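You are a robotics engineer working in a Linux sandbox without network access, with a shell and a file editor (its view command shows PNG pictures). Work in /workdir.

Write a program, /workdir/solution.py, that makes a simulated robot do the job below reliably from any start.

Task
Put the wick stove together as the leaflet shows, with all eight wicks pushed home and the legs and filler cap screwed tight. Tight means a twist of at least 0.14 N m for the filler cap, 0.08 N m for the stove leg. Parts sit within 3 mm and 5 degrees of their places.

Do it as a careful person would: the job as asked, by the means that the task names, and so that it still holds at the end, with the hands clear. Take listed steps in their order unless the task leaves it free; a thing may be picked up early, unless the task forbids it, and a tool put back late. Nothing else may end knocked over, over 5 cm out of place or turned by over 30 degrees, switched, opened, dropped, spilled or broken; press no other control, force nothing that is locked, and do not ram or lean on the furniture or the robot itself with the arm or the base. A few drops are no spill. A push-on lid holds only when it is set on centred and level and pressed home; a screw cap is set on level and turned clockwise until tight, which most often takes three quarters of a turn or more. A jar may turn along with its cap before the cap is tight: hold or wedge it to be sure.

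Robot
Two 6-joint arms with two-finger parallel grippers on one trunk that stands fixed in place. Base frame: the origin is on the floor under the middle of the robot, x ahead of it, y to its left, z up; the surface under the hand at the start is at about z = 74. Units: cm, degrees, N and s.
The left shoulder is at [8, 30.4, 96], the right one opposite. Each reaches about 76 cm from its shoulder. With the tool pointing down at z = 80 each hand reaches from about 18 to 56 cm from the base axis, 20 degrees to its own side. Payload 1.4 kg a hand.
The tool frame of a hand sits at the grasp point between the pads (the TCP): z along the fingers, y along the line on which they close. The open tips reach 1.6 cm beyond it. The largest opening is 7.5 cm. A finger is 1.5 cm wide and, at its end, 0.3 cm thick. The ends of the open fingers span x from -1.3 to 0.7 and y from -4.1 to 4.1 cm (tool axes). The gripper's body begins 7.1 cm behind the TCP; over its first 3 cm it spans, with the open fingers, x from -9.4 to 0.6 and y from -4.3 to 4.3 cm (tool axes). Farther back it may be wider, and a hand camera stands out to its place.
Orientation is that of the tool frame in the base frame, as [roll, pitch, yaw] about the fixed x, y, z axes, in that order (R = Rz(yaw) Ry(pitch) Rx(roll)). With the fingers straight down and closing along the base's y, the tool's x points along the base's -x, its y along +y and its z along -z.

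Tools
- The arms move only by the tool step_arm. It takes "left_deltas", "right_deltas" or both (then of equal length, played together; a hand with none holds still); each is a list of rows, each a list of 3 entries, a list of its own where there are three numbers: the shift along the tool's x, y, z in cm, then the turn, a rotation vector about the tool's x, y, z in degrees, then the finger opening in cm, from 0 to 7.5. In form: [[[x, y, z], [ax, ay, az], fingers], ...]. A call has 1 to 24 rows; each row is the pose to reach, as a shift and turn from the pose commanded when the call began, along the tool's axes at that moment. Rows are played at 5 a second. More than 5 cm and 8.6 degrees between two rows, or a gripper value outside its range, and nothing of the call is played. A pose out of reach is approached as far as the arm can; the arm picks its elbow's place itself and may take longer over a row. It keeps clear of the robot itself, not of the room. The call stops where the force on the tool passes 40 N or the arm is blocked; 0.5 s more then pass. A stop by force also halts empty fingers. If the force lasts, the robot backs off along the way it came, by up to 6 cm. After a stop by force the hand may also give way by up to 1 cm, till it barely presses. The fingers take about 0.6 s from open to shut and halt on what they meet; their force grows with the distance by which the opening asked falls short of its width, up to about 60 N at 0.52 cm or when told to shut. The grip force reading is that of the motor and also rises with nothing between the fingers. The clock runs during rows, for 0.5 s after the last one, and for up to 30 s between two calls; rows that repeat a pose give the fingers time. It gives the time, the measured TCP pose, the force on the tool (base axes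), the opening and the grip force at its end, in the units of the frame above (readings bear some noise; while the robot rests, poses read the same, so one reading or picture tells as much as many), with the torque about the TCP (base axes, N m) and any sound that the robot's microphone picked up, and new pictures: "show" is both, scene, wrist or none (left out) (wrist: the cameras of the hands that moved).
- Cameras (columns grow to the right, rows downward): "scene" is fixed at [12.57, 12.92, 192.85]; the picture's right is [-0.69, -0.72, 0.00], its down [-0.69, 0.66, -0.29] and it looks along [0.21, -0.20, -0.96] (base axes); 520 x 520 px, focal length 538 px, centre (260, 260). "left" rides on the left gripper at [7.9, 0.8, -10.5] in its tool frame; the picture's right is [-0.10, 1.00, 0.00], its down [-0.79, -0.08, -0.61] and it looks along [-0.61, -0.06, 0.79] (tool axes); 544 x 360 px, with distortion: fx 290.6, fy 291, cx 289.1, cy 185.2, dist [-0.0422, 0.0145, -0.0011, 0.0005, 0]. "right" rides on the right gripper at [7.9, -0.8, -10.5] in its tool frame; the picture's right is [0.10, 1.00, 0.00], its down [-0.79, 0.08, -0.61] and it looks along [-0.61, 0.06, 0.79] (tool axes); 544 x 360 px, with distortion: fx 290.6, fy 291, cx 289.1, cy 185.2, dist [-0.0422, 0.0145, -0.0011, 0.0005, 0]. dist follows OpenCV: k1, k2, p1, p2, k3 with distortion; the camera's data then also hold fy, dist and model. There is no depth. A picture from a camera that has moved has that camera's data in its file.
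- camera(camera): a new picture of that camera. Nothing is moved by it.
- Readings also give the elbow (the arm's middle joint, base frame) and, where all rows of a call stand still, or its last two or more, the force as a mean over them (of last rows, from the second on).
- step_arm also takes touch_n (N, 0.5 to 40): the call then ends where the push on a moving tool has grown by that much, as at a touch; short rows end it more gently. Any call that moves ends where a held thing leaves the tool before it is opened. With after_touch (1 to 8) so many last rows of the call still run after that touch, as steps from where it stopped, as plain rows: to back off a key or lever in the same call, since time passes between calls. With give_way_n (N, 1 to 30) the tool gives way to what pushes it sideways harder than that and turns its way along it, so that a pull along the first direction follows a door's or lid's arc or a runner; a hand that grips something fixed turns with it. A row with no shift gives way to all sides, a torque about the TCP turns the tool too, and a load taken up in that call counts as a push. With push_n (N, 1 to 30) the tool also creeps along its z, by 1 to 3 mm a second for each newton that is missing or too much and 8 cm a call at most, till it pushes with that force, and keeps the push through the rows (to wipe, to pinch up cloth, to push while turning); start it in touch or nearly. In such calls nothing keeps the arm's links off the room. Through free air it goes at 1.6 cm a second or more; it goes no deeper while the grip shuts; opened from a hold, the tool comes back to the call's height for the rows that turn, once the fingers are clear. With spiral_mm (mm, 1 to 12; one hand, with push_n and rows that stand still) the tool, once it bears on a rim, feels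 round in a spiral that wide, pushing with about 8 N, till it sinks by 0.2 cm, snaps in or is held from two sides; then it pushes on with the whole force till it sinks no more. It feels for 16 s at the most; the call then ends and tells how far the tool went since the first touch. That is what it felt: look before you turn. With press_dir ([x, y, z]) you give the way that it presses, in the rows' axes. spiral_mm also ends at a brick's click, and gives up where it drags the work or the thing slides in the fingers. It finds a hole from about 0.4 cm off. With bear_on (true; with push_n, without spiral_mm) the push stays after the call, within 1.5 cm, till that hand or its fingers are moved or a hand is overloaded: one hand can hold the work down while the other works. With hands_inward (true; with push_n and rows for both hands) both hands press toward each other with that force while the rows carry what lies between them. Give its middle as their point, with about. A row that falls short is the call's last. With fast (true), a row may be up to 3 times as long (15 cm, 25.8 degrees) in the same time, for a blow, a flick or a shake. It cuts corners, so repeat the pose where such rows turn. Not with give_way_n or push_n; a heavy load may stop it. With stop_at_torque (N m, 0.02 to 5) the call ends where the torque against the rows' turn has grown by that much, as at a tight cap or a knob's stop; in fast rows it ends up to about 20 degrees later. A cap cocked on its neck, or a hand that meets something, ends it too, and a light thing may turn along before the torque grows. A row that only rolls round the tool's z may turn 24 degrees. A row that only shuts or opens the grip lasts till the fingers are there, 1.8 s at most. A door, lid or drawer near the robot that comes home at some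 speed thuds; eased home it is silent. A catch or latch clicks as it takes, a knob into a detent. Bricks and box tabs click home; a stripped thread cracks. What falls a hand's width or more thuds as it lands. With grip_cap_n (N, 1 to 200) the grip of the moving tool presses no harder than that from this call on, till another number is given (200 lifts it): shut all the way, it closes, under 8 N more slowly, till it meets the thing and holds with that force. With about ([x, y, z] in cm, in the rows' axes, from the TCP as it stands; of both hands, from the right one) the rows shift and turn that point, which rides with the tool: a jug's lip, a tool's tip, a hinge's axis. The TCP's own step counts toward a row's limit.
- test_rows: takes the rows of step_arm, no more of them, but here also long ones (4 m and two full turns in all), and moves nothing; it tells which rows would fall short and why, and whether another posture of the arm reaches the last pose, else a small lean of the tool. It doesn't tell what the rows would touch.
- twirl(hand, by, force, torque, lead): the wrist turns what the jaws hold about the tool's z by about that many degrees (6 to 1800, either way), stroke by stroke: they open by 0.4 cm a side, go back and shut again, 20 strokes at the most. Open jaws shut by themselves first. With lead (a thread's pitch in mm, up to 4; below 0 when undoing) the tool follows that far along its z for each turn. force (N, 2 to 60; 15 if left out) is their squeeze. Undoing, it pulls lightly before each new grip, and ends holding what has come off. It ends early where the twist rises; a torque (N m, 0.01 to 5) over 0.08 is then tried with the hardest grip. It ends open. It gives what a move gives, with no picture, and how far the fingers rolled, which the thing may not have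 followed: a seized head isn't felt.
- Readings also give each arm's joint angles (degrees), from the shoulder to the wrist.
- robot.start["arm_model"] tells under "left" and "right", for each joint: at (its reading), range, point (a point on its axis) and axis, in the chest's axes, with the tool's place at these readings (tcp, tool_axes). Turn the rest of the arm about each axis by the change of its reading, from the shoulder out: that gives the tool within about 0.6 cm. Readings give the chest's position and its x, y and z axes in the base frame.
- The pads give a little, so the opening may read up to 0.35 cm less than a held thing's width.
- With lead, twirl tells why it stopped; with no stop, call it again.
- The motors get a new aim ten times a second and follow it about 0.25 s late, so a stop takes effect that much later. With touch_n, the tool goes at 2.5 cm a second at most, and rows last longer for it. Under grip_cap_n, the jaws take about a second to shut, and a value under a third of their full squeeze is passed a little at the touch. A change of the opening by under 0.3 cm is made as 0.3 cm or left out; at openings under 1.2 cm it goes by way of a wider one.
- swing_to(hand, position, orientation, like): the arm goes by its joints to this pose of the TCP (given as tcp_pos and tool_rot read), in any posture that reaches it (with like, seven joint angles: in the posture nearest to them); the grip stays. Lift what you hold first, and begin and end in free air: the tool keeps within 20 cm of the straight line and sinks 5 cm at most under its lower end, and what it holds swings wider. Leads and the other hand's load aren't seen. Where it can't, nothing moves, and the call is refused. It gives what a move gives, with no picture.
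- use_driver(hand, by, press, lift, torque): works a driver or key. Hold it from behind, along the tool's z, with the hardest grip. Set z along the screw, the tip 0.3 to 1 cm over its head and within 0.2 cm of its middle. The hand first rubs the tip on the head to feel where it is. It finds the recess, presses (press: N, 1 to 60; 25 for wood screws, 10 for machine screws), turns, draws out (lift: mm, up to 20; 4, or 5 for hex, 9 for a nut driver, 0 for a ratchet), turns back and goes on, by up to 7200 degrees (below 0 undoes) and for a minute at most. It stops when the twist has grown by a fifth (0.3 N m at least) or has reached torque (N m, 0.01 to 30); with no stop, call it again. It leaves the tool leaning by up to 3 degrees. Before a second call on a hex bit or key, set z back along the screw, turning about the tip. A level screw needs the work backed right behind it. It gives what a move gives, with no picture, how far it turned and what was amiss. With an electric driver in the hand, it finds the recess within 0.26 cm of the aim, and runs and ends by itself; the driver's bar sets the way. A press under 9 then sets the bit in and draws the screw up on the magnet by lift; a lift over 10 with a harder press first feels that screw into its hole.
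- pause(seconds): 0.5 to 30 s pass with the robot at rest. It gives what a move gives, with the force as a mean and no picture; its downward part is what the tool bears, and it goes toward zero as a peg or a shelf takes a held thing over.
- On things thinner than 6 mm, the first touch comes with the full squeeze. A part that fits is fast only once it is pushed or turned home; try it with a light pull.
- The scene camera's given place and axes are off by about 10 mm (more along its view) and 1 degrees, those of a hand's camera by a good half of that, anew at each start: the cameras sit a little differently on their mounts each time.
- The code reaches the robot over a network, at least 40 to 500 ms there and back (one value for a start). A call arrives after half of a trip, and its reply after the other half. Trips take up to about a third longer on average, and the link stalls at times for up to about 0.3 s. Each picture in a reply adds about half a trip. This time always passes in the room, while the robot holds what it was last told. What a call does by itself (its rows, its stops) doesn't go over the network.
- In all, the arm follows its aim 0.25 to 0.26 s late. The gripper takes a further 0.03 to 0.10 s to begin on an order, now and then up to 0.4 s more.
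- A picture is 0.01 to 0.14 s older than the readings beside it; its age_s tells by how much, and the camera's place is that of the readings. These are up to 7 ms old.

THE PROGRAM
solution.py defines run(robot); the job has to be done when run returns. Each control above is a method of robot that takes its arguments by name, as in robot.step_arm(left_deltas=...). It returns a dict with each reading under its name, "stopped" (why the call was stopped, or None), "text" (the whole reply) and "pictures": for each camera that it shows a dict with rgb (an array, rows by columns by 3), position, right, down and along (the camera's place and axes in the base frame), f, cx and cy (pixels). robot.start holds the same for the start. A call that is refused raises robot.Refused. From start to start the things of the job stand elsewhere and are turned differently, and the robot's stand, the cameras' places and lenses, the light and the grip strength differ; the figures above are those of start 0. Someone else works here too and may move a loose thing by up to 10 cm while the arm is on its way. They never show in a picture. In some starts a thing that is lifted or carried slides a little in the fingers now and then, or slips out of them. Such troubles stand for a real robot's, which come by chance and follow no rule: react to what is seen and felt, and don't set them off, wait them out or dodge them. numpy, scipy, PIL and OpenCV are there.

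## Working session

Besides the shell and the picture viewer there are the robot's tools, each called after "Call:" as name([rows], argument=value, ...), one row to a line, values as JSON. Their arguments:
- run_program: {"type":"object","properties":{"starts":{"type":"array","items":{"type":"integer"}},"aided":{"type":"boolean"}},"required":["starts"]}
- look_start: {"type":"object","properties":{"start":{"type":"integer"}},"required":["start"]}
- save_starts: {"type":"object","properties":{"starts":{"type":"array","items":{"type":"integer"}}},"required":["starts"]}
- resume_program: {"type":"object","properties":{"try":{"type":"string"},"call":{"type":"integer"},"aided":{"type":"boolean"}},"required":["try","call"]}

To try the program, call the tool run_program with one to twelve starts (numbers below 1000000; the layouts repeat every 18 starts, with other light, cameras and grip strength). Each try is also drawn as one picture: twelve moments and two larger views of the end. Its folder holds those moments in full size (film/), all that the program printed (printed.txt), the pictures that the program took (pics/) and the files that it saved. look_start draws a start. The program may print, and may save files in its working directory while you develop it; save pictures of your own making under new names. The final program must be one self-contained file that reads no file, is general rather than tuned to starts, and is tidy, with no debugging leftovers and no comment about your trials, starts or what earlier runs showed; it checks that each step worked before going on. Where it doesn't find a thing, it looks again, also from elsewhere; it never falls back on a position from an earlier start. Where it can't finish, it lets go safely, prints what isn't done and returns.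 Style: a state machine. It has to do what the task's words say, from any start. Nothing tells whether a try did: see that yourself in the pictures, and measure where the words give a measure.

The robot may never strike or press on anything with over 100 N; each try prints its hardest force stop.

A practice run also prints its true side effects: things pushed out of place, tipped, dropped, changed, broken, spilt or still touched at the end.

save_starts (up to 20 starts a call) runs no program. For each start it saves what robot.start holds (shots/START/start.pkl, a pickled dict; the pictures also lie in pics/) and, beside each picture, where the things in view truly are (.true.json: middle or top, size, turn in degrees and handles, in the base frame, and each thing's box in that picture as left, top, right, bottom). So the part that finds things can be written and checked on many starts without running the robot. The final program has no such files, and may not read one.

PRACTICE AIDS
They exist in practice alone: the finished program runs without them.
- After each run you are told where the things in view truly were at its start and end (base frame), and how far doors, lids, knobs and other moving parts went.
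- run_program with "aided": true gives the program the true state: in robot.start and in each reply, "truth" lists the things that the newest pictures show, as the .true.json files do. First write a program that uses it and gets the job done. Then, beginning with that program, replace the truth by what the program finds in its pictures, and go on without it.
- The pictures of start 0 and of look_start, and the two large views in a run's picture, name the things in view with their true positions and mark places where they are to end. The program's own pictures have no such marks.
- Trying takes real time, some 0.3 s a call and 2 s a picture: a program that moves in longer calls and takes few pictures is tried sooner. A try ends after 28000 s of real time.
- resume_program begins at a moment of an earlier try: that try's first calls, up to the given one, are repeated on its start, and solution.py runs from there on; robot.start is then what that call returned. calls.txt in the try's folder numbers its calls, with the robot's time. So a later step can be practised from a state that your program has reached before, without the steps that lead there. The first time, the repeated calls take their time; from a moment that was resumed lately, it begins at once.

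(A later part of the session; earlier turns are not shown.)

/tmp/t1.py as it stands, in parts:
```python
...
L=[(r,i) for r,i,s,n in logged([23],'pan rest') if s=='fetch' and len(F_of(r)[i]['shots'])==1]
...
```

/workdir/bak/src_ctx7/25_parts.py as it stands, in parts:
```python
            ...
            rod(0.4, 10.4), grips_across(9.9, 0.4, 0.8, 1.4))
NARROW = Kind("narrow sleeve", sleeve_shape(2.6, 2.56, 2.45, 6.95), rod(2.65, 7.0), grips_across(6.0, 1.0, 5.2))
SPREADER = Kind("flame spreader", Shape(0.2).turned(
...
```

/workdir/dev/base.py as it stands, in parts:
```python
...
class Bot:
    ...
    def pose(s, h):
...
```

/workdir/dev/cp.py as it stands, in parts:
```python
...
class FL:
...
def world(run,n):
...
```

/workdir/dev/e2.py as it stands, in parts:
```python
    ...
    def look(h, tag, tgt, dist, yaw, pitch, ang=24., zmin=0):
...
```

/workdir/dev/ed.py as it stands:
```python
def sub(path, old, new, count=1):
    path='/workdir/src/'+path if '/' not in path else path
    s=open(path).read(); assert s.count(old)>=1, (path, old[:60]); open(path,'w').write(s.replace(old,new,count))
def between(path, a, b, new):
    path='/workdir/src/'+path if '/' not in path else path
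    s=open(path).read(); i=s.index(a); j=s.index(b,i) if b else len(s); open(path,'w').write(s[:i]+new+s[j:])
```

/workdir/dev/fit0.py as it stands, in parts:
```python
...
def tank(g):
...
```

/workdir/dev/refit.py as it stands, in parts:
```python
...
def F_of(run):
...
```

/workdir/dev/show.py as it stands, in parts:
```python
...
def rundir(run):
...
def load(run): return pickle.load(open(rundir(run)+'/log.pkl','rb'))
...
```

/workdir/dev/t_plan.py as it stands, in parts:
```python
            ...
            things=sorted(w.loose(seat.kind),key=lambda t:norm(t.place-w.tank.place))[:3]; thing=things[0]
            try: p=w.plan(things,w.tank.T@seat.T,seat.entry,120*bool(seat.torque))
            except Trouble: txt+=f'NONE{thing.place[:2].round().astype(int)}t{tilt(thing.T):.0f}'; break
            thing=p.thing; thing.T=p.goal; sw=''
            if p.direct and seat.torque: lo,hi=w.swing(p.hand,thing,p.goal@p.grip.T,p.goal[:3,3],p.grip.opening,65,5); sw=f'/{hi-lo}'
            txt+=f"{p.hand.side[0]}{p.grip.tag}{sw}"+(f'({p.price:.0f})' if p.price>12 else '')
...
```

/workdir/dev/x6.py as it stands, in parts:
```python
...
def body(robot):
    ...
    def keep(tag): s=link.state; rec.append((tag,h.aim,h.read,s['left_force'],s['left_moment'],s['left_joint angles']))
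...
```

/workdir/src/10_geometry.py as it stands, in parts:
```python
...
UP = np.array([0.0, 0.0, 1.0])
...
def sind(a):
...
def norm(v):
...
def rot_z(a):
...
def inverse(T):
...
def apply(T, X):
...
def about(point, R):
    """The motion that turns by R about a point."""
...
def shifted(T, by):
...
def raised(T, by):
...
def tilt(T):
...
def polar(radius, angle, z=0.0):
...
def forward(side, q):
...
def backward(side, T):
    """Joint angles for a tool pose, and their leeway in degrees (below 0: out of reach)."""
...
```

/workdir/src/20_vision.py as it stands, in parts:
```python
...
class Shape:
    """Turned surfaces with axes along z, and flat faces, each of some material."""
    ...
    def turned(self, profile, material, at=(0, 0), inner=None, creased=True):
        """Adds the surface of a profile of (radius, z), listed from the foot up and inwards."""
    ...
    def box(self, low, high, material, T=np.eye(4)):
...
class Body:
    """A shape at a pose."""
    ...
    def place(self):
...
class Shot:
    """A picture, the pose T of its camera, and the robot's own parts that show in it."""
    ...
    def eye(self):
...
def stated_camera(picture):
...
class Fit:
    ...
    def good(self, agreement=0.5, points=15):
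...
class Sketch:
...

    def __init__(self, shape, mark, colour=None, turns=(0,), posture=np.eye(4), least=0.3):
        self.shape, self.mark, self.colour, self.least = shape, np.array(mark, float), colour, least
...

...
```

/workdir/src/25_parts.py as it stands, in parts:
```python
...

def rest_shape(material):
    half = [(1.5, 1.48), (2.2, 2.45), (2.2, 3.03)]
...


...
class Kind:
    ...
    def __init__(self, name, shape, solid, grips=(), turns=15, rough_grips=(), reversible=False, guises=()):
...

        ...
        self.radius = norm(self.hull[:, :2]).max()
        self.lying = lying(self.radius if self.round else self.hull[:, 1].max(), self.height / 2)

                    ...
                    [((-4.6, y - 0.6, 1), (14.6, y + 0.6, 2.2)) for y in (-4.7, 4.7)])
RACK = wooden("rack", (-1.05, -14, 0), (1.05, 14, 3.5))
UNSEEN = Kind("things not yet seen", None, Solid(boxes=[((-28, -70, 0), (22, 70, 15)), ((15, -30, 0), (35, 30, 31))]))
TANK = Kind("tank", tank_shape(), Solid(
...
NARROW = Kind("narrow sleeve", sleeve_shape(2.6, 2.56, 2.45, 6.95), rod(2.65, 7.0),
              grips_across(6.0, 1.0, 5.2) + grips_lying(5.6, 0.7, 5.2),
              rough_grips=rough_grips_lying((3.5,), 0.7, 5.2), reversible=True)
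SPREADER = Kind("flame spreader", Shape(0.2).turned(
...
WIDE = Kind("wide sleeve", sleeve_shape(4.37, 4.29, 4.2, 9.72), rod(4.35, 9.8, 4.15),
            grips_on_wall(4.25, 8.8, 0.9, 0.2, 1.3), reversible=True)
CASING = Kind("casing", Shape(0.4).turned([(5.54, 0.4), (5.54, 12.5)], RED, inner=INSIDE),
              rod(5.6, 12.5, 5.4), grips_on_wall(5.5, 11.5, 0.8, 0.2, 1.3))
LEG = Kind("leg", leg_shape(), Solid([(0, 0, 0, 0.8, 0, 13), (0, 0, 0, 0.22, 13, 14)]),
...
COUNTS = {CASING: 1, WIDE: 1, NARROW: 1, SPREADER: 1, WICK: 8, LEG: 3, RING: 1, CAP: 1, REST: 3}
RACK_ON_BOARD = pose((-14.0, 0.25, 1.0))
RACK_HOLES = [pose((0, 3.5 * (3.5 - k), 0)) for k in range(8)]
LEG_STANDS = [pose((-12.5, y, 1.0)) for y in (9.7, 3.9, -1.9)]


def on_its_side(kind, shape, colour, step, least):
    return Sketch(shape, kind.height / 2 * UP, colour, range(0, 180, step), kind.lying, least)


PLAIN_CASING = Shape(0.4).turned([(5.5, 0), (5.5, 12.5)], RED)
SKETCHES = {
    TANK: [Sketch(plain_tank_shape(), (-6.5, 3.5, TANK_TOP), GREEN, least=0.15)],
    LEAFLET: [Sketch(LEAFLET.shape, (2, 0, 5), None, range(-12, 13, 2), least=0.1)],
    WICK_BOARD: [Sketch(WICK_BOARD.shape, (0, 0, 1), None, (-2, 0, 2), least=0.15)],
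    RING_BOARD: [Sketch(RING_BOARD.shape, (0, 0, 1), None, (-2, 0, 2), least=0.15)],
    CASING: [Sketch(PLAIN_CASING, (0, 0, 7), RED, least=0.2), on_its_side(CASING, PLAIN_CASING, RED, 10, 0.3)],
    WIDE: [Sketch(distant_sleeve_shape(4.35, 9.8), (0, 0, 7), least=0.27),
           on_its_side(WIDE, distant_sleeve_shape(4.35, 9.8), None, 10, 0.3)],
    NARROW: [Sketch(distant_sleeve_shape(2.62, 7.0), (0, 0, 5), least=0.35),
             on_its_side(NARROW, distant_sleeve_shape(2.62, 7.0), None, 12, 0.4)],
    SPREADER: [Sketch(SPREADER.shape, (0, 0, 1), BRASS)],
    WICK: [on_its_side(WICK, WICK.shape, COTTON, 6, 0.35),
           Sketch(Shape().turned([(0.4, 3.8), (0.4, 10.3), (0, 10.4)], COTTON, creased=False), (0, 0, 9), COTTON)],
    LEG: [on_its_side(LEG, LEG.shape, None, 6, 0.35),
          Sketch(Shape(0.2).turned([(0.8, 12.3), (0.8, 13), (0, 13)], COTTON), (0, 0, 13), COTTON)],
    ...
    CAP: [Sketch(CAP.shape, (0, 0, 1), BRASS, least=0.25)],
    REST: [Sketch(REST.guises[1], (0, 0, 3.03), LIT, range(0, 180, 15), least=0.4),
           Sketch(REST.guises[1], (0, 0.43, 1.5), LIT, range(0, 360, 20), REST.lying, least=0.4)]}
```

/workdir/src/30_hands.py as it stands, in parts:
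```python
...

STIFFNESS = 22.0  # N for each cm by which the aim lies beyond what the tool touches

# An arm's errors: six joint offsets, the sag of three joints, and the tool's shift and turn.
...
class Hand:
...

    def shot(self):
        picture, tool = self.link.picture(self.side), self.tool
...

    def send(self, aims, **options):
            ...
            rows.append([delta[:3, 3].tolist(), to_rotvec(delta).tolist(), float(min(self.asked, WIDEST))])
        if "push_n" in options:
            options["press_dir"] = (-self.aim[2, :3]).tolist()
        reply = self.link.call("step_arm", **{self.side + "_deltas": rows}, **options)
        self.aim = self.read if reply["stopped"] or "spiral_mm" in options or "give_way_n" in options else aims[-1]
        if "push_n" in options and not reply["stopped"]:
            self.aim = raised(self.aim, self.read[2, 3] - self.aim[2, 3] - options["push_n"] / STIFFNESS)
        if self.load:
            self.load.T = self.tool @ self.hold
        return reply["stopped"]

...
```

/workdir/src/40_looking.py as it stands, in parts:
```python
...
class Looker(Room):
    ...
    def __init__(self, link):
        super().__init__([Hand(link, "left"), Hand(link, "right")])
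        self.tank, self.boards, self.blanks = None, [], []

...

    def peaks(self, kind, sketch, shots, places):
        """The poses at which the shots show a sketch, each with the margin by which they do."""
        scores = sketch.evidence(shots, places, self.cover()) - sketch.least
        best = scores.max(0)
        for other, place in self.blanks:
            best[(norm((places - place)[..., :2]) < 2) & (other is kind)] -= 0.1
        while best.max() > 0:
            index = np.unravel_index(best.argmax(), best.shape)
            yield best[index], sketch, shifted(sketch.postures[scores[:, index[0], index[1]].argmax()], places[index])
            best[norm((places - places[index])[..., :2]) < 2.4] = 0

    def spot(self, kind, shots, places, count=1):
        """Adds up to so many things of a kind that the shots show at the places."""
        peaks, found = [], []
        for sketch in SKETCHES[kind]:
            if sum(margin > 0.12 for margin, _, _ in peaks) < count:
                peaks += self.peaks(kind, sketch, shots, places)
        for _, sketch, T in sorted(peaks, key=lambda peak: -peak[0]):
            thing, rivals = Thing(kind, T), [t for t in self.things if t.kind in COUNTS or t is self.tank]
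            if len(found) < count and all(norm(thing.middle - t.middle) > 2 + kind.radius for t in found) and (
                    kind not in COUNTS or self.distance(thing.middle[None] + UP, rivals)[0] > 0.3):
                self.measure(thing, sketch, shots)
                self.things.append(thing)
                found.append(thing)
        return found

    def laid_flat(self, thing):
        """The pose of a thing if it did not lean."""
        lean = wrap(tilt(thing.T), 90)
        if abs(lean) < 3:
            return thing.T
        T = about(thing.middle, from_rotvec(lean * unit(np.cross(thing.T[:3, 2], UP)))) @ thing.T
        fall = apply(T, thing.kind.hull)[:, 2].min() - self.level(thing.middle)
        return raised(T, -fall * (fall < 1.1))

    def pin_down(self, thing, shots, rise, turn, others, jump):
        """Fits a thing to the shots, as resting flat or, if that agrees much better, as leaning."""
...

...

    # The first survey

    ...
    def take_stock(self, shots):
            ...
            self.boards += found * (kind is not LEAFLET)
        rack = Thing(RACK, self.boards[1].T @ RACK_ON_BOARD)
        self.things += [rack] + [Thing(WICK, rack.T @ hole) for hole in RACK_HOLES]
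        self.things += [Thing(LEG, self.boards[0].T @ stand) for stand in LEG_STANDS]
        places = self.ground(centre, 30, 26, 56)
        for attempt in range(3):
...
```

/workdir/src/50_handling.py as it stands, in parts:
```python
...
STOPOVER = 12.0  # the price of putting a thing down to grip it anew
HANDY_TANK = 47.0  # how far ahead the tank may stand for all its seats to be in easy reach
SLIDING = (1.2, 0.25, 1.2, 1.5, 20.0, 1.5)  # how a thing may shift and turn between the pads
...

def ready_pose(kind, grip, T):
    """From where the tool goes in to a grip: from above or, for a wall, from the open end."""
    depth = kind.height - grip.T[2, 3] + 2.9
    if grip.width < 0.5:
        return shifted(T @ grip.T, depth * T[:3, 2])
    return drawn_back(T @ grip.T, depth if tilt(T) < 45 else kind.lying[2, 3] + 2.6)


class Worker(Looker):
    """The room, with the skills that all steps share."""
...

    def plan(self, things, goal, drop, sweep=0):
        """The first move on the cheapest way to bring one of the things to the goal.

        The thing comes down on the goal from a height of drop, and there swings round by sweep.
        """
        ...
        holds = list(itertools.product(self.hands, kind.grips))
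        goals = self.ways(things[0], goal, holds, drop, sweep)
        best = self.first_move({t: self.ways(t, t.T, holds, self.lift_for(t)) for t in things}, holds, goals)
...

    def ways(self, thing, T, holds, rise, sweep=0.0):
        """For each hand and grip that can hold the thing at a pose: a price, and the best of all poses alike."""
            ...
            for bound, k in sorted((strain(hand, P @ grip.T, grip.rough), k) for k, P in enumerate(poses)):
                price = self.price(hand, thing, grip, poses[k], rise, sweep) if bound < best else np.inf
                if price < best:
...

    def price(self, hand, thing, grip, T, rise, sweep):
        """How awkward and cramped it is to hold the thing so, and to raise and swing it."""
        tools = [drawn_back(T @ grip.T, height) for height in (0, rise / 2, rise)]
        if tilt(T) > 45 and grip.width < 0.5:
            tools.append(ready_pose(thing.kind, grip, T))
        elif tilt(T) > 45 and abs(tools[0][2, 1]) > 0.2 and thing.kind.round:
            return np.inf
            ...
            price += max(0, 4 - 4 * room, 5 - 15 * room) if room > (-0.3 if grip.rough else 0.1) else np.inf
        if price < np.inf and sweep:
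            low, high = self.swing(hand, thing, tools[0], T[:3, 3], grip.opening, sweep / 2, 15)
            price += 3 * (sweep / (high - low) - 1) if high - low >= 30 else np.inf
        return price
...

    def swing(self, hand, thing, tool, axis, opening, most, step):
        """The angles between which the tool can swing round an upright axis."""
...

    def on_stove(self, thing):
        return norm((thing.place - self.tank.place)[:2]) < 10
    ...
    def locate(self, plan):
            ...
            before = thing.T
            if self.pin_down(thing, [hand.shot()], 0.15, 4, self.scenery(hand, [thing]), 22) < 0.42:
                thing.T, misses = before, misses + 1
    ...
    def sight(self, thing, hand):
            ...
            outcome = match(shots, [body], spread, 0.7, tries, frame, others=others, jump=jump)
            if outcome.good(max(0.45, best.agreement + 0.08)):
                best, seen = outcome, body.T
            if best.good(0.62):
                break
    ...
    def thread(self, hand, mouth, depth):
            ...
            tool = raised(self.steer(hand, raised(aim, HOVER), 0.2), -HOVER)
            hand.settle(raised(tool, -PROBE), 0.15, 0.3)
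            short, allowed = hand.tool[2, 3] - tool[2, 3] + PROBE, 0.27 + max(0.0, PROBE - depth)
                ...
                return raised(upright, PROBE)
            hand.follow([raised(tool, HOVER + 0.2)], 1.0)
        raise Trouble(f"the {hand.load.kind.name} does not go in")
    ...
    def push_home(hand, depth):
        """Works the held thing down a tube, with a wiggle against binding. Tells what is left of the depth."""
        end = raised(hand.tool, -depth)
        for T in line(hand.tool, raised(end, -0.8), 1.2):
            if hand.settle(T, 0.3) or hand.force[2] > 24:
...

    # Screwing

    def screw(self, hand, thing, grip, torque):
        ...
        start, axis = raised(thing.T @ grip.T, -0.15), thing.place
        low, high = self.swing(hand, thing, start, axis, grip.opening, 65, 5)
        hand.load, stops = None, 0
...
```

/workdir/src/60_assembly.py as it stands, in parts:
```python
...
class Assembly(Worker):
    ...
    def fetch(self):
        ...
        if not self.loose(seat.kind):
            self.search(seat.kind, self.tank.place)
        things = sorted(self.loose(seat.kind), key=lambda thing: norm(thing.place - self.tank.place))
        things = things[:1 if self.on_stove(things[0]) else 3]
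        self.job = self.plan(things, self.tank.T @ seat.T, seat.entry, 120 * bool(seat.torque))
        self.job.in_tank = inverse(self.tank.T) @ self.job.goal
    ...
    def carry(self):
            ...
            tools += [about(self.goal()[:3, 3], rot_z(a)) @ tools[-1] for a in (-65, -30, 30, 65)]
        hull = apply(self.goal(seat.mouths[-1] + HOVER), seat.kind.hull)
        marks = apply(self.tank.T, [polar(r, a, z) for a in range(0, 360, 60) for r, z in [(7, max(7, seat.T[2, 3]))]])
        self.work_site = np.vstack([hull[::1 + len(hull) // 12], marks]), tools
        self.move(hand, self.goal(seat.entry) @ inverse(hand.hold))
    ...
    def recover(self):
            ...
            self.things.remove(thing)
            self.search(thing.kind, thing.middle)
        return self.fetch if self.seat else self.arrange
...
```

```bash
cd /workdir; cat > dev/shots.py <<'E'
# shots_of(run,w,a,b): all shots taken between calls a and b, posed by the world w ; true_things(run,w)
exec(open('/workdir/dev/cp.py').read())
NAMES={'narrow pierced sleeve':NARROW,'flame spreader':SPREADER,'wide pierced sleeve':WIDE,'burner casing':CASING,'pan rest':REST,'filler cap':CAP,'top ring':RING,'stove leg':LEG,'cotton wick':WICK}
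def cps(run): return sorted(int(f[:-4]) for f in os.listdir(rundir(run)+'/cp'))
def shots_of(run,w,a,b):
    F_of(run); s=int(run.split('_')[1]); st=pickle.load(open(f'/workdir/shots/{s}/start.pkl','rb')); L=FL(); L.state=dict(st); M={x:Hand(L,x).mount for x in ('left','right')}
    moves={}
    for l in open(rundir(run)+'/log.txt'):
        m=re.match(r'#(\d+) t\d+ (\w) .* o (\S+)',l)
        if m: moves[int(m[1])]=m[2],float(m[3])
    files=sorted(glob.glob(rundir(run)+'/pics/*.png'),key=lambda f:int(os.path.basename(f).split('_')[0])); op={'l':7.5,'r':7.5}; k=0; out=[]
    for n in range(1,b+1):
        if n in moves: op[moves[n][0]]=moves[n][1]; continue
        if n>=a:
            side=files[k-NP[run]][:-4].split('_')[-1]; p=picture(run,(n,side,k)); h=w.hands[side=='right']; read=stated_camera(p)@inverse(M[side]); tool=true_pose(side,read,h.errors)
            sh=Shot(p,tool@h.mount,gripper_bodies(tool,op[side[0]])); sh.taken=h,read,op[side[0]]; sh.call=(n,side,k); out.append(sh)
        k+=1
    return out
def true_things(run,w):
    s=int(run.split('_')[1])%18; S=pickle.load(open(rundir(f'{16 if s<9 else 17}_{s}')+'/survey.pkl','rb')); seen=[]
    for t in S['truth']+[t for l in S['looks'] for t in l[3]]:
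        if not any(t['name']==u['name'] and norm(np.array(t['centre'])-u['centre'])<.5 for u in seen): seen.append(t)
    tt=[t for t in seen if t['name']=='stove tank'][0]; M=w.tank.T@inverse(pose((*tt['centre'][:2],74),rot_z(tt['yaw']+90)))
    return [(NAMES[t['name']],apply(M,t['centre'])) for t in seen if t['name'] in NAMES]
def survey_of(run):
    """the world just before take_stock, and the survey's shots"""
    w=world(run,cps(run)[0]); L=open(rundir(run)+'/log.txt').read(); end=int(re.findall(r'\n#(\d+)',L.split('EV board')[0])[-1])+1
    m=re.search(r'THING tank \[(.*?)\] \d+ (\S+)',L); p=np.array(m[1].split(),float)
    if norm(p[:2]-w.tank.place[:2])>.1: w.tank.T=pose((*p[:2],74),rot_z(float(m[2])))
    w.things=[w.tank,Thing(UNSEEN,pose(w.tank.place))]; w.boards=[]; w.blanks=[]; w.shunned=[]
    return w,shots_of(run,w,1,end)[-22:]
RUNS=[f'23_{s}' for s in range(8)]+[f'24_{s}' for s in range(8,16)]
E
cat > /tmp/t11.py <<'E'
exec(open('/workdir/dev/shots.py').read())
for run in RUNS[int(sys.argv[1])::2]:
    w,shots=survey_of(run); TT=true_things(run,w); w.sweep=lambda *a:[]; spot=w.spot; done=set()
    def probe(kind,shots,places,count=1):
        if kind not in COUNTS: return spot(kind,shots,places,count)
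        if kind in done: return []
        done.add(kind); out=[]; keep=[]
        for i,sk in enumerate(SKETCHES[kind][:2 if kind is REST else 1]):
            least=sk.least; sk.least=.6*least; P=list(itertools.islice(w.peaks(kind,sk,shots,places),count+2)); 
            for m,_,T in P:
                th=Thing(kind,T); A=[]; pd=w.pin_down; w.pin_down=lambda *a:A.append(pd(*a)); w.measure(th,sk,shots); del w.pin_down
                ok=any(k is kind and norm((c-th.middle)[:2])<2 for k,c in TT) or (kind is CAP and not out)
                out.append(f"{'*' if ok else ''}{'L'*i}{m+sk.least:.2f}/{A[0]:.2f}".replace('0.','.'))
                if ok and all(norm(th.middle-t.middle)>3 for t in keep): keep.append(th)
            sk.least=least
        w.things+=keep; line_.append(kind.name.split()[-1 if kind not in(WIDE,NARROW) else 0][:4]+' '+' '.join(out))
    line_=[]; w.spot=probe; w.take_stock(shots); print(run,' | '.join(line_),flush=True)
E
python3 /tmp/t11.py 0 > /tmp/o0 2>&1 & python3 /tmp/t11.py 1 > /tmp/o1 2>&1; wait; cat /tmp/o0 /tmp/o1
```

```text
Still running in the background as job /tmp/bash_jobs.1000/e417a2f6f2e0 (pid 5165).
```

```bash
cd /workdir && cat > /tmp/e.py <<'E'
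exec(open('/workdir/dev/ed.py').read())
sub('30_hands.py','''STIFFNESS = 22.0  # N for each cm by which the aim lies beyond what the tool touches
''','''WRIST_GIVE = 0.026  # degrees by which a wrist joint yields for each N cm
''')
between('30_hands.py','''        if "push_n" in options:
            options["press_dir"]''','''        if self.load:
            self.load.T''','''        reply = self.link.call("step_arm", **{self.side + "_deltas": rows}, **options)
        self.aim = self.read if reply["stopped"] else aims[-1]
''')
sub('30_hands.py','''    def shot(self):''','''    def braced(self, T):
        """The pose to aim at so that the soft wrist holds the tool at T against the present push."""
        q = backward(self.side, T)[0]
        there = forward(self.side, q)
        levers = np.degrees([(forward(self.side, q + step) - there)[2, 3] for step in np.eye(6)[3:]])
        give = WRIST_GIVE * np.clip(self.force[2], 0, 20) * np.r_[0, 0, 0, levers]
        return forward(self.side, q - give) @ inverse(there) @ T

    def shot(self):''')
between('50_handling.py','''        end = raised(hand.tool, -depth)
        for T in line''','''    # Screwing''','''        end, left = raised(hand.tool, -depth), depth
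        for _ in range(12):
            height = max(left - 1.5, -0.7)
            stopped = hand.settle(hand.braced(raised(end, height)), 0.3)
            before, left = left, hand.tool[2, 3] - end[2, 3]
            if stopped or hand.force[2] > 28 or left < 0.1 and before < 0.8 or before < 0.4:
                break
        return left

''')
between('50_handling.py','''            hand.settle(raised(tool, -PROBE), 0.15, 0.3)''','''            hand.follow([raised(tool, HOVER + 0.2)], 1.0)''','''            allowed = 0.27 + max(0.0, PROBE - depth)
            for harder in (False, True):
                hand.settle(hand.braced(raised(tool, -PROBE - 0.4)) if harder else raised(tool, -PROBE), 0.15, 0.3)
                short = hand.tool[2, 3] - tool[2, 3] + PROBE
                upright, (aside, height, lean) = self.pose_to_bring(hand, raised(aim, -PROBE))
                if short < allowed and aside < 0.7 and height + hand.load.kind.radius * sind(lean) < allowed + 0.15:
                    return raised(upright, PROBE)
                if height > PROBE - 0.05 or aside > 0.7:
                    break
''')
sub('50_handling.py','''            if outcome.good(max(0.45, best.agreement + 0.08)):
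                best, seen = outcome, body.T
            if best.good(0.62):''','''            if outcome.good(max(0.45, best.agreement + 0.12), 5 if hand.load and spread is usual else 12):
                best, seen = outcome, body.T
            if best.agreement > 0.6:''')
sub('50_handling.py','''            low, high = self.swing(hand, thing, tools[0], T[:3, 3], grip.opening, sweep / 2, 15)
            price += 3 * (sweep / (high - low) - 1) if high - low >= 30 else np.inf''','''            low, high = self.swing(hand, thing, tools[0], T[:3, 3], grip.opening, 15)
            price += 3 * (STROKE / (high - low) - 1) if high - low >= 30 else np.inf
            price += 10 * self.hidden(hand, tools[0], apply(raised(T, 2), thing.kind.halo), [thing])''')
between('50_handling.py','''    def swing(self''','''    def on_stove''','''    def swing(self, hand, thing, tool, axis, opening, step):
        """The angles between which the tool can swing round an upright axis, at most a stroke apart."""
        def free(angle):
            T = about(axis, rot_z(angle)) @ tool
            return (strain(hand, T) < np.inf
                    and self.clearance(hand, [T], opening, [thing], other_arm=False) > 0.15)

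        ends, ways = {-step: 0, step: 0}, [-step, step]
        while ways and ends[step] - ends[-step] + step <= STROKE:
            way = ways.pop(0)
            if free(ends[way] + way):
                ends[way] += way
                ways.append(way)
        return ends[-step], ends[step]

''')
sub('50_handling.py','self.swing(hand, thing, start, axis, grip.opening, 65, 5)','self.swing(hand, thing, start, axis, grip.opening, 5)')
sub('50_handling.py','''HANDY_TANK =''','''STROKE = 130  # the longest turn of the hand in screwing
HANDY_TANK =''')
sub('50_handling.py','''    def plan(self, things, goal, drop, sweep=0):''','''    def plan(self, things, goal, drop, screwed=False):''')
sub('50_handling.py','and there swings round by sweep.','and may have to be screwed on there.')
sub('50_handling.py','holds, drop, sweep)','holds, drop, screwed)')
sub('50_handling.py','holds, rise, sweep=0.0):','holds, rise, screwed=False):')
sub('50_handling.py','poses[k], rise, sweep)','poses[k], rise, screwed)')
sub('50_handling.py','T, rise, sweep):','T, rise, screwed):')
sub('50_handling.py','price < np.inf and sweep:','price < np.inf and screwed:')
sub('60_assembly.py','120 * bool(seat.torque))','seat.torque > 0)')
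sub('25_parts.py','''        self.lying = lying(''','''        self.halo = np.array([polar(self.radius + 1.2, a, z) for a in range(0, 360, 45) for z in (0, self.height / 3)])
        self.lying = lying(''')
sub('60_assembly.py','''        hull = apply(self.goal(seat.mouths[-1] + HOVER), seat.kind.hull)
        marks = apply(self.tank.T, [polar(r, a, z) for a in range(0, 360, 60) for r, z in [(7, max(7, seat.T[2, 3]))]])
        self.work_site = np.vstack([hull[::1 + len(hull) // 12], marks]), tools''','''        part = np.vstack([seat.kind.hull[::1 + len(seat.kind.hull) // 12], seat.kind.halo])
        marks = apply(self.tank.T, [polar(7, a, max(7, seat.T[2, 3])) for a in range(0, 360, 60)])
        self.work_site = np.vstack([apply(self.goal(seat.mouths[-1] + HOVER), part), marks]), tools''')
sub('25_parts.py','''UNSEEN = Kind(''','''RACK_HOLES = [pose((0, 3.5 * (3.5 - k), 0)) for k in range(8)]
RACK = Kind("rack", rack_shape(), Solid(boxes=[((-1.05, -14, 0), (1.05, 14, 3.5))]), turns=360)
UNSEEN = Kind(''')
sub('25_parts.py','''RACK = wooden("rack", (-1.05, -14, 0), (1.05, 14, 3.5))
''','')
sub('25_parts.py','''RACK_ON_BOARD = pose((-14.0, 0.25, 1.0))
RACK_HOLES = [pose((0, 3.5 * (3.5 - k), 0)) for k in range(8)]
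''','''RACK_ON_BOARD = pose((-14.0, 0.25, 1.0))
''')
sub('25_parts.py','''def rest_shape(''','''def rack_shape():
    shape = Shape(0.4).box((-1.05, -14, 0), (1.05, 14, 3.5), WOOD)
    for hole in RACK_HOLES:
        shape.turned([(0.5, 3.51), (0, 3.51)], HOLE, hole[:2, 3])
    return shape


def rest_shape(''')
E
python3 /tmp/e.py; sed -i 's/120\*bool(seat.torque)/seat.torque>0/; s/opening,65,5/opening,5/' dev/t_plan.py; grep -n "reply = self.link.call" -A4 src/30_hands.py; cat /tmp/o0 /tmp/o1
```

```text
126:        reply = self.link.call("step_arm", **{self.side + "_deltas": rows}, **options)
127-        self.aim = self.read if reply["stopped"] else aims[-1]
128-        if self.load:
129-            self.load.T = self.tool @ self.hold
130-        return reply["stopped"]
23_0 casi *.60/.62 *.38/.62 *.35/.62 | wide *.47/.74 .22/.29 *.21/.73 | narr *.60/.70 .24/.19 .23/.20 | spre *.72/.70 | ring *.49/.62 *.19/.63 *.19/.61 | cap *.53/.61 | rest .61/.84 *.56/.63 *.54/.50 *.32/.29 .32/.39 L.39/.50 L.35/.47 L.31/.52
23_2 casi *.66/.58 *.20/.63 *.19/.62 | wide *.42/.69 .22/.19 .18/.26 | narr *.40/.75 .32/.15 .24/.26 | spre *.58/.45 | ring *.45/.62 *.23/.68 | cap *.53/.85 | rest .65/.70 *.65/.67 .41/.71 *.33/.66 *.32/.66 *L.29/.57
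23_4 casi *.41/.54 *.25/.58 *.18/.56 | wide *.43/.66 .26/.11 .26/.20 | narr *.57/.73 .36/.26 .28/.25 | spre *.64/.82 .22/.22 .19/.22 | ring *.47/.78 *.25/.78 *.19/.57 | cap *.61/1.00 | rest *.68/.73 .61/.73 *.55/.39 .39/.33 .33/.37 L.31/.43 L.29/.51 L.27/.60 L.25/.31
23_6 casi *.32/.62 *.23/.62 *.20/.62 | wide *.51/.69 .20/.17 .19/.48 | narr *.60/.62 .24/.21 .21/.36 | spre *.65/.83 .26/.23 .22/.13 | ring *.49/.61 *.27/.61 *.20/.44 | cap *.70/.95 .16/.94 | rest *.60/.97 *.57/.74 .56/.70 .37/.56 .32/.32 L.33/.55 *L.29/.51 L.28/.51 *L.27/.63
24_8 casi *.72/.54 *.21/.30 *.18/.40 | wide *.35/.63 .20/.13 .20/.06 | narr *.65/.58 *.26/.57 .26/.27 | spre *.69/.80 .23/.25 .22/.18 | ring *.51/.77 *.25/.77 *.23/.77 | cap *.67/.64 | rest *.54/.69 *.47/.64 .42/.55 *.27/.33 .27/.23 L.70/.70 *L.37/.31
24_10 casi *.52/.46 *.17/.46 *.16/.53 | wide *.44/.74 *.22/.74 *.20/.56 | narr *.41/.69 .31/.19 .26/.18 | spre *.61/.90 .23/.30 .21/.23 | ring *.45/.64 *.21/.63 | cap *.64/.88 .18/.89 | rest *.65/.56 *.54/.44 .44/.62 *.35/.29 *.29/.42
23_1 casi *.40/.54 *.31/.55 *.24/.55 | wide *.51/.71 .22/.37 .19/.19 | narr *.57/.77 | spre *.60/.61 .26/.19 .20/.34 | ring *.47/.57 *.22/.61 *.20/.35 | cap *.66/1.00 .15/1.00 | rest *.79/.99 *.63/.78 .62/.84 *.45/.90 .33/.23 L.31/.50 *L.28/.48 L.27/.51 L.27/.47 L.27/.46
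23_3 casi *.67/.57 *.35/.62 .21/.24 | wide *.49/.74 *.26/.36 .25/.30 | narr *.65/.57 .25/.11 *.22/.35 | spre *.55/.53 .21/.23 .20/.22 | ring *.46/.65 *.18/.59 | cap *.62/.95 | rest *.69/.64 .58/.96 .42/.75 *.37/.66 .32/.37 *L.56/.66 L.31/.41 L.26/.60
23_5 casi *.36/.50 *.20/.51 *.17/.49 | wide *.53/.72 .23/.25 .22/.33 | narr *.50/.53 .28/.15 .25/.19 | spre *.66/.90 .24/.19 .21/.16 | ring *.53/.87 *.24/.89 *.24/.87 | cap *.73/.63 | rest .70/.70 *.60/.69 *.45/.74 .33/.49 .31/.41 L.33/.43 L.27/.42 L.26/.26
23_7 casi *.56/.64 *.24/.65 *.23/.61 | wide *.57/.55 .23/.38 *.22/.54 | narr *.65/.82 *.24/.32 .23/.21 | spre *.51/.38 .23/.21 .19/.18 | ring *.46/.74 *.23/.74 *.20/.79 | cap *.62/.92 | rest *.62/.55 *.58/.90 *.31/.35 *.29/.53 .28/.49 *L.65/.71 L.28/.37 *L.27/.54
24_9 casi *.60/.40 *.25/.34 .22/.26 | wide *.53/.74 .22/.36 .21/.12 | narr *.64/.63 .31/.14 .26/.10 | spre *.57/.61 .20/.20 | ring *.46/.75 *.22/.75 *.19/.75 | cap *.57/.95 | rest .55/.64 *.53/.59 *.52/.64 *.33/.37 *.31/.50 L.31/.55 L.25/.44
24_11 casi *.49/.58 *.24/.65 *.20/.58 | wide *.23/.73 .20/.20 .19/.24 | narr *.60/.87 .23/.31 | spre *.59/.60 .25/.19 .23/.20 | ring *.50/.70 *.24/.59 *.21/.71 | cap *.73/.85 | rest *.61/.60 *.54/.58 *.45/.87 .34/.43 .32/.63 L.24/.51
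```

```bash
cd /workdir && tail -n 2 /tmp/o0 /tmp/o1 | cut -c1-330; cat > /tmp/e.py <<'E'
exec(open('/workdir/dev/ed.py').read())
between('40_looking.py','    def peaks(self','    def laid_flat','''    def peaks(self, kind, sketch, shots, places):
        """The poses at which the shots show a sketch, best first, each with its score."""
        scores = sketch.evidence(shots, places, self.cover())
        best = scores.max(0)
        for other, place in self.blanks:
            best[(norm((places - place)[..., :2]) < 2) & (other is kind)] *= 0.7
        while best.max() > sketch.least:
            index = np.unravel_index(best.argmax(), best.shape)
            yield best[index], shifted(sketch.postures[scores[:, index[0], index[1]].argmax()], places[index])
            best[norm((places - places[index])[..., :2]) < 2.4] = 0

    def has_room(self, thing):
        """Whether no other part is known to be where this thing would be."""
        rivals = [t for t in self.things if t.kind in COUNTS or t is self.tank]
        return thing.kind not in COUNTS or self.distance(thing.middle[None] + 0.6 * UP, rivals)[0] > 0.3 and all(
            norm(thing.middle - t.middle) > 1 + t.kind.radius for t in rivals if t.kind is thing.kind)

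    def spot(self, kind, shots, places, count=1):
        """Adds up to so many things of a kind that the shots show at the places, and that bear a closer look."""
        found = []
        for sketch in itertools.takewhile(lambda _: len(found) < count, SKETCHES[kind]):
            peaks = itertools.islice(self.peaks(kind, sketch, shots, places), count + 5)
            merits, measured = {Thing(kind, T): score for score, T in peaks}, []
            while len(found) < count and max(merits.values(), default=0) > sketch.least:
                thing = max(merits, key=merits.get)
                if not self.has_room(thing) or thing in found:
                    del merits[thing]
                elif thing in measured:
                    self.things.append(thing)
                    found.append(thing)
                else:
                    merits[thing] *= self.measure(thing, shots)
                    measured.append(thing)
        return found

''')
between('40_looking.py','    def pin_down(self','    # The first survey','''    def pin_down(self, thing, shots, doubt, others, jump):
        """Fits a thing to the shots, as resting flat or, if that agrees much better, as leaning.

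        doubt: how far it may be off sideways, upwards and in its turn. Tells how well the edges agree.
        """
        (slide, rise, turn), upright, flat = doubt, tilt(thing.T) < 45, self.laid_flat(thing)
        spin = FLAT if thing.kind.round and upright else turn
        ends = (0, 180) if thing.kind is LEG and not upright else (0,)
        stances = [(about(thing.middle, rot_z(a)) @ flat, (slide, slide, rise, 0.3, 0.3, spin), 0.0) for a in ends]
        stances += [(thing.T, (slide, slide, 0.5, 10, 10, spin), 0.15)] * (thing.kind in COUNTS)
        best, pivot = 0.0, pose(thing.middle)
        for (T, spread, handicap), shape in itertools.product(stances, thing.kind.guises):
            if handicap and best > 0.6:
                break
            body = Body(shape, T)
            outcome = match(shots, [body], spread, 0.7, 3, pivot, jump, others=others)
            if outcome.good(best + handicap):
                best, thing.T = outcome.agreement - handicap, body.T
        return best

    def measure(self, thing, shots):
        """Fits a thing that was just spotted to the shots that show it best. Tells how well they agree."""
        marks, cover = apply(thing.T, thing.kind.hull)[None], self.cover()
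        shots = sorted(shots, key=lambda shot: -cover.sight(shot, marks).mean())
        shots = shots[:3 if thing.kind in COUNTS else 6]
        others = [t for t in self.things if t.shape]
        if thing.kind in (TANK, RING):
            body = Body(SKETCHES[thing.kind][0].shape, thing.T)
            match(shots, [body], [0.7, 0.7, 0.5, 2, 2, FLAT], others=others, jump=8)
            trials = [Body(thing.shape, body.T @ pose(R=rot_z(a))) for a in range(0, 360 // len(thing.kind.turns), 10)]
            marks = [fit(shots[:1], [trial], [0.3, 0.3, 0.3, 1, 1, 6], others, reaches=(6, 4, 2)) for trial in trials]
            thing.T = trials[int(np.argmax([mark.agreement for mark in marks]))].T
        return self.pin_down(thing, shots, (0.6, 0.02, 8), others, 6)

    def search(self, kind, middle, likely=()):
        """Looks for a missing thing: at the likely poses, round the middle, then all over the table."""
        hand = self.nearest_hand(middle)
        wide = self.ground(self.tank.place, 30, 32, 62)
        halves = {h: np.array_split(wide, 2, 1)[h.side == "left"] for h in self.hands}
        for hand, places, views in ((hand, self.ground(middle, 14, 14, 14), 4), (hand, halves[hand], 6),
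                                    (self.other(hand), halves[self.other(hand)], 6)):
            shots = self.sweep(hand, places, views)
            for thing in filter(self.has_room, [Thing(kind, T) for T in likely]):
                if self.measure(thing, shots) > 0.45 and self.has_room(thing):
                    return self.things.append(thing)
            if self.spot(kind, shots, places, self.missing(kind)):
                return None
        self.blanks = []
        raise Trouble(f"no {kind.name} is to be found")

    def homes(self, kind):
        """The poses at which parts of a kind are stored."""
        if kind is WICK:
            return [self.rack.T @ hole for hole in RACK_HOLES]
        return [self.boards[0].T @ stand for stand in LEG_STANDS] if kind is LEG else []

    def in_rack(self, thing):
        return thing.kind is WICK and self.distance(apply(thing.T, [2 * UP]), [self.rack])[0] < 0

    def look_at(self, thing, hand):
        """Sets a thing to where a hand's camera sees it. Tells whether it does."""
        shot, doubt, jump = hand.shot(), (0.6, 0.15, 4), 22
        if self.in_rack(thing):
            group = [self.rack, *filter(self.in_rack, self.things)]
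            outcome = match([shot], [Body(t.shape, t.T) for t in group], (0.6, 0.6, 0.4, FLAT, FLAT, 0.6), 0.7, 3,
                            pose(thing.middle), jump, others=self.scenery(hand, group))
            if outcome.good():
                doubt, jump = (0.12, 0.05, 4), 6
                for member in group:
                    member.T = outcome.motion @ member.T
        return self.pin_down(thing, [shot], doubt, self.scenery(hand, [thing]), jump) > 0.42

''')
sub('40_looking.py','''        rack = Thing(RACK, self.boards[1].T @ RACK_ON_BOARD)
        self.things += [rack] + [Thing(WICK, rack.T @ hole) for hole in RACK_HOLES]
        self.things += [Thing(LEG, self.boards[0].T @ stand) for stand in LEG_STANDS]
''','''        self.rack = Thing(RACK, self.boards[1].T @ RACK_ON_BOARD)
        self.things += [self.rack] + [Thing(kind, T) for kind in COUNTS for T in self.homes(kind)]
''')
sub('40_looking.py','self.tank, self.boards, self.blanks = None, [], []','''self.tank, self.rack, self.boards = None, None, []
        self.blanks = []  # kinds and places of things that were not there on a closer look''')
sub('50_handling.py','''if self.pin_down(thing, [hand.shot()], 0.15, 4, self.scenery(hand, [thing]), 22) < 0.42:''','''if not self.look_at(thing, hand):''')
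sub('60_assembly.py','''            self.search(thing.kind, thing.middle)''','''            self.search(thing.kind, thing.middle, [self.settled(thing), *self.homes(thing.kind)])''')
sub('60_assembly.py','''self.search(seat.kind, self.tank.place)''','''self.search(seat.kind, self.tank.place, self.homes(seat.kind))''')
sub('40_looking.py','''    def pin_down(self''','''    def settled(self, thing):
        """The pose of a thing after a straight fall."""
        return raised(thing.T, self.level(thing.middle) - apply(thing.T, thing.kind.hull)[:, 2].min())

    def pin_down(self''')
between('25_parts.py','def on_its_side','    REST: [Sketch','''SKETCHES = {
    TANK: [Sketch(plain_tank_shape(), (-6.5, 3.5, TANK_TOP), GREEN, 0.04)],
    LEAFLET: [Sketch(LEAFLET.shape, (2, 0, 5), None, 0.02, range(-12, 13, 2))],
    WICK_BOARD: [Sketch(WICK_BOARD.shape, (0, 0, 1), None, 0.04, (-2, 0, 2))],
    RING_BOARD: [Sketch(RING_BOARD.shape, (0, 0, 1), None, 0.04, (-2, 0, 2))],
    CASING: [Sketch(Shape(0.4).turned([(5.5, 0), (5.5, 12.5)], RED), (0, 0, 7), RED, 0.1)],
    WIDE: [Sketch(distant_sleeve_shape(4.35, 9.8), (0, 0, 7), None, 0.12)],
    NARROW: [Sketch(distant_sleeve_shape(2.62, 7.0), (0, 0, 5), None, 0.15)],
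    SPREADER: [Sketch(SPREADER.shape, (0, 0, 1), BRASS, 0.12)],
    WICK: [Sketch(WICK.shape, (0, 0, 5.2), COTTON, 0.2, range(0, 180, 6), WICK.lying)],
    LEG: [Sketch(LEG.shape, (0, 0, 7), None, 0.2), Sketch(LEG.shape, (0, 0, 7), None, 0.2, range(0, 180, 6), LEG.lying)],
    RING: [Sketch(plain_ring_shape(), (-8.3, 0, 0.3), IRON, 0.13, posture=pose(1.2 * UP))],
    CAP: [Sketch(CAP.shape, (0, 0, 1), BRASS, 0.13)],
''')
s=open('/workdir/src/25_parts.py').read(); s=s[:s.index('    REST: [Sketch')]+'''    REST: [Sketch(REST.guises[1], (0, 0, 3.03), LIT, 0.21, range(0, 180, 15)),
           Sketch(REST.guises[1], (0, 0.43, 1.5), LIT, 0.23, range(0, 360, 20), REST.lying)]}
'''; open('/workdir/src/25_parts.py','w').write(s)
sub('20_vision.py','def __init__(self, shape, mark, colour=None, turns=(0,), posture=np.eye(4), least=0.3):','def __init__(self, shape, mark, colour, least, turns=(0,), posture=np.eye(4)):')
sub('25_parts.py','''              grips_across(6.0, 1.0, 5.2) + grips_lying(5.6, 0.7, 5.2),
              rough_grips=rough_grips_lying((3.5,), 0.7, 5.2), reversible=True)''','''              grips_across(6.0, 1.0, 5.2))''')
sub('25_parts.py','0.2, 1.3), reversible=True)','0.2, 1.3))')
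between('50_handling.py','def ready_pose','class Worker','''def ready_pose(kind, grip, T):
    """From where the tool comes down to a grip."""
    return drawn_back(T @ grip.T, kind.height - grip.T[2, 3] + 2.9 if tilt(T) < 45 else kind.lying[2, 3] + 2.6)


''')
sub('50_handling.py','''        if tilt(T) > 45 and grip.width < 0.5:
            tools.append(ready_pose(thing.kind, grip, T))
        elif tilt(T) > 45''','''        if tilt(T) > 45''')
E
python3 /tmp/e.py; cat > dev/t_stock.py <<'E'
exec(open('/workdir/dev/shots.py').read())
for run in (RUNS[int(sys.argv[1])::2] if len(sys.argv[1])==1 else sys.argv[1:]):
    w,shots=survey_of(run); TT=true_things(run,w); w.sweep=lambda *a:[]; t0=time.time(); M={}; me=w.measure
    def measure(t,s): M[t]=me(t,s); return M[t]
    w.measure=measure; old={t.kind:t for t in world(run,cps(run)[0]).things}; w.take_stock(shots); out=[]
    for t in w.things:
        if t in M:
            d=min([norm((c-t.middle)[:2]) for k,c in TT if k is t.kind] or [norm(old[t.kind].place-t.place)])
            out.append(f"{t.kind.name.split()[-1 if t.kind not in(WIDE,NARROW) else 0][:4]}{M[t]:.2f}".replace('0.','.')+(f'?{t.middle[:2].round().astype(int)}' if d>1.3 else '')+(f't{tilt(t.T):.0f}' if tilt(t.T)>3 else ''))
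    print(run,*out,len(M),'%.0fs'%(time.time()-t0),flush=True)
E
kill -- -$(cat /tmp/bash_jobs.1000/e417a2f6f2e0/pid) 2>/dev/null; python3 dev/t_stock.py 0 > /tmp/o0 2>&1 & python3 dev/t_stock.py 1 > /tmp/o1 2>&1 & sleep 240; cat /tmp/o0 /tmp/o1
```

```text
==> /tmp/o0 <==
24_10 casi *.52/.46 *.17/.46 *.16/.53 | wide *.44/.74 *.22/.74 *.20/.56 | narr *.41/.69 .31/.19 .26/.18 | spre *.61/.90 .23/.30 .21/.23 | ring *.45/.64 *.21/.63 | cap *.64/.88 .18/.89 | rest *.65/.56 *.54/.44 .44/.62 *.35/.29 *.29/.42
24_12 casi *.66/.74 *.28/.75 *.25/.71 | wide *.45/.82 .17/.35 | narr *.47/.63 *.22/.28 | spre *.67/.90 .19/.26 | ring *.51/.73 *.25/.72 *.19/.69 | cap *.43/.92 | rest .64/.95 *.59/.68 .36/.41 *.36/.98 .33/.60 L.33/.50 L.31/.45 L.29/.41 L.29/.30

==> /tmp/o1 <==
24_11 casi *.49/.58 *.24/.65 *.20/.58 | wide *.23/.73 .20/.20 .19/.24 | narr *.60/.87 .23/.31 | spre *.59/.60 .25/.19 .23/.20 | ring *.50/.70 *.24/.59 *.21/.71 | cap *.73/.85 | rest *.61/.60 *.54/.58 *.45/.87 .34/.43 .32/.63 L.24/.51
24_13 casi *.64/.65 *.25/.60 *.19/.65 | wide *.40/.54 .28/.10 .25/.12 | narr *.51/.49 .27/.13 .25/.23 | spre *.45/.51 .23/.23 | ring *.47/.66 *.23/.79 *.23/.65 | cap *.60/.97 | rest .62/.86 *.60/.68 *.34/.56 .32/.53 .32/.41 *L.64/.51
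23_0 ring.69 wick.62 leaf.63 casi.62t5 wide.74 narr.70 spre.70 ring.62 cap.61 rest.84?[ 32 -45] rest.63 rest.50 24 50s
23_2 ring.69 wick.47 leaf.69?[65 10] casi.58 wide.69 narr.75 spre.45 ring.62 cap.85 rest.70?[ 44 -38] rest.67 26 69s
23_4 ring.73 wick.49 leaf.48 casi.54t6 wide.66 narr.73 spre.82 ring.78 cap1.00 rest.83?[37 -4] rest.73 rest.39 25 52s
23_6 ring.75 wick.58 leaf.67 casi.62t8 wide.69 narr.62 spre.83 ring.61 cap.95 rest.97 rest.85 rest.70?[ 30 -10] 24 46s
23_1 ring.82 wick.53 leaf.65 casi.54t6 wide.71 narr.77 spre.61 ring.57 cap1.00 rest.99 rest.84?[ 34 -40] rest.78 24 47s
23_3 ring.73 wick.38 leaf.71 casi.57 wide.74 narr.57 spre.53 ring.65 cap.95 rest.96?[ 67 -30] rest.64 rest.66t90 26 69s
23_5 ring.71 wick.58 leaf.67 casi.50t8 wide.72 narr.53 spre.90 ring.87 cap.63 rest.70?[ 26 -18] rest.69 rest.85 24 48s
23_7 ring.80 wick.42 leaf.65 casi.64 wide.55 narr.82 spre.38 ring.74 cap.92 rest.90 rest.55 rest.71t90 24 66s
```

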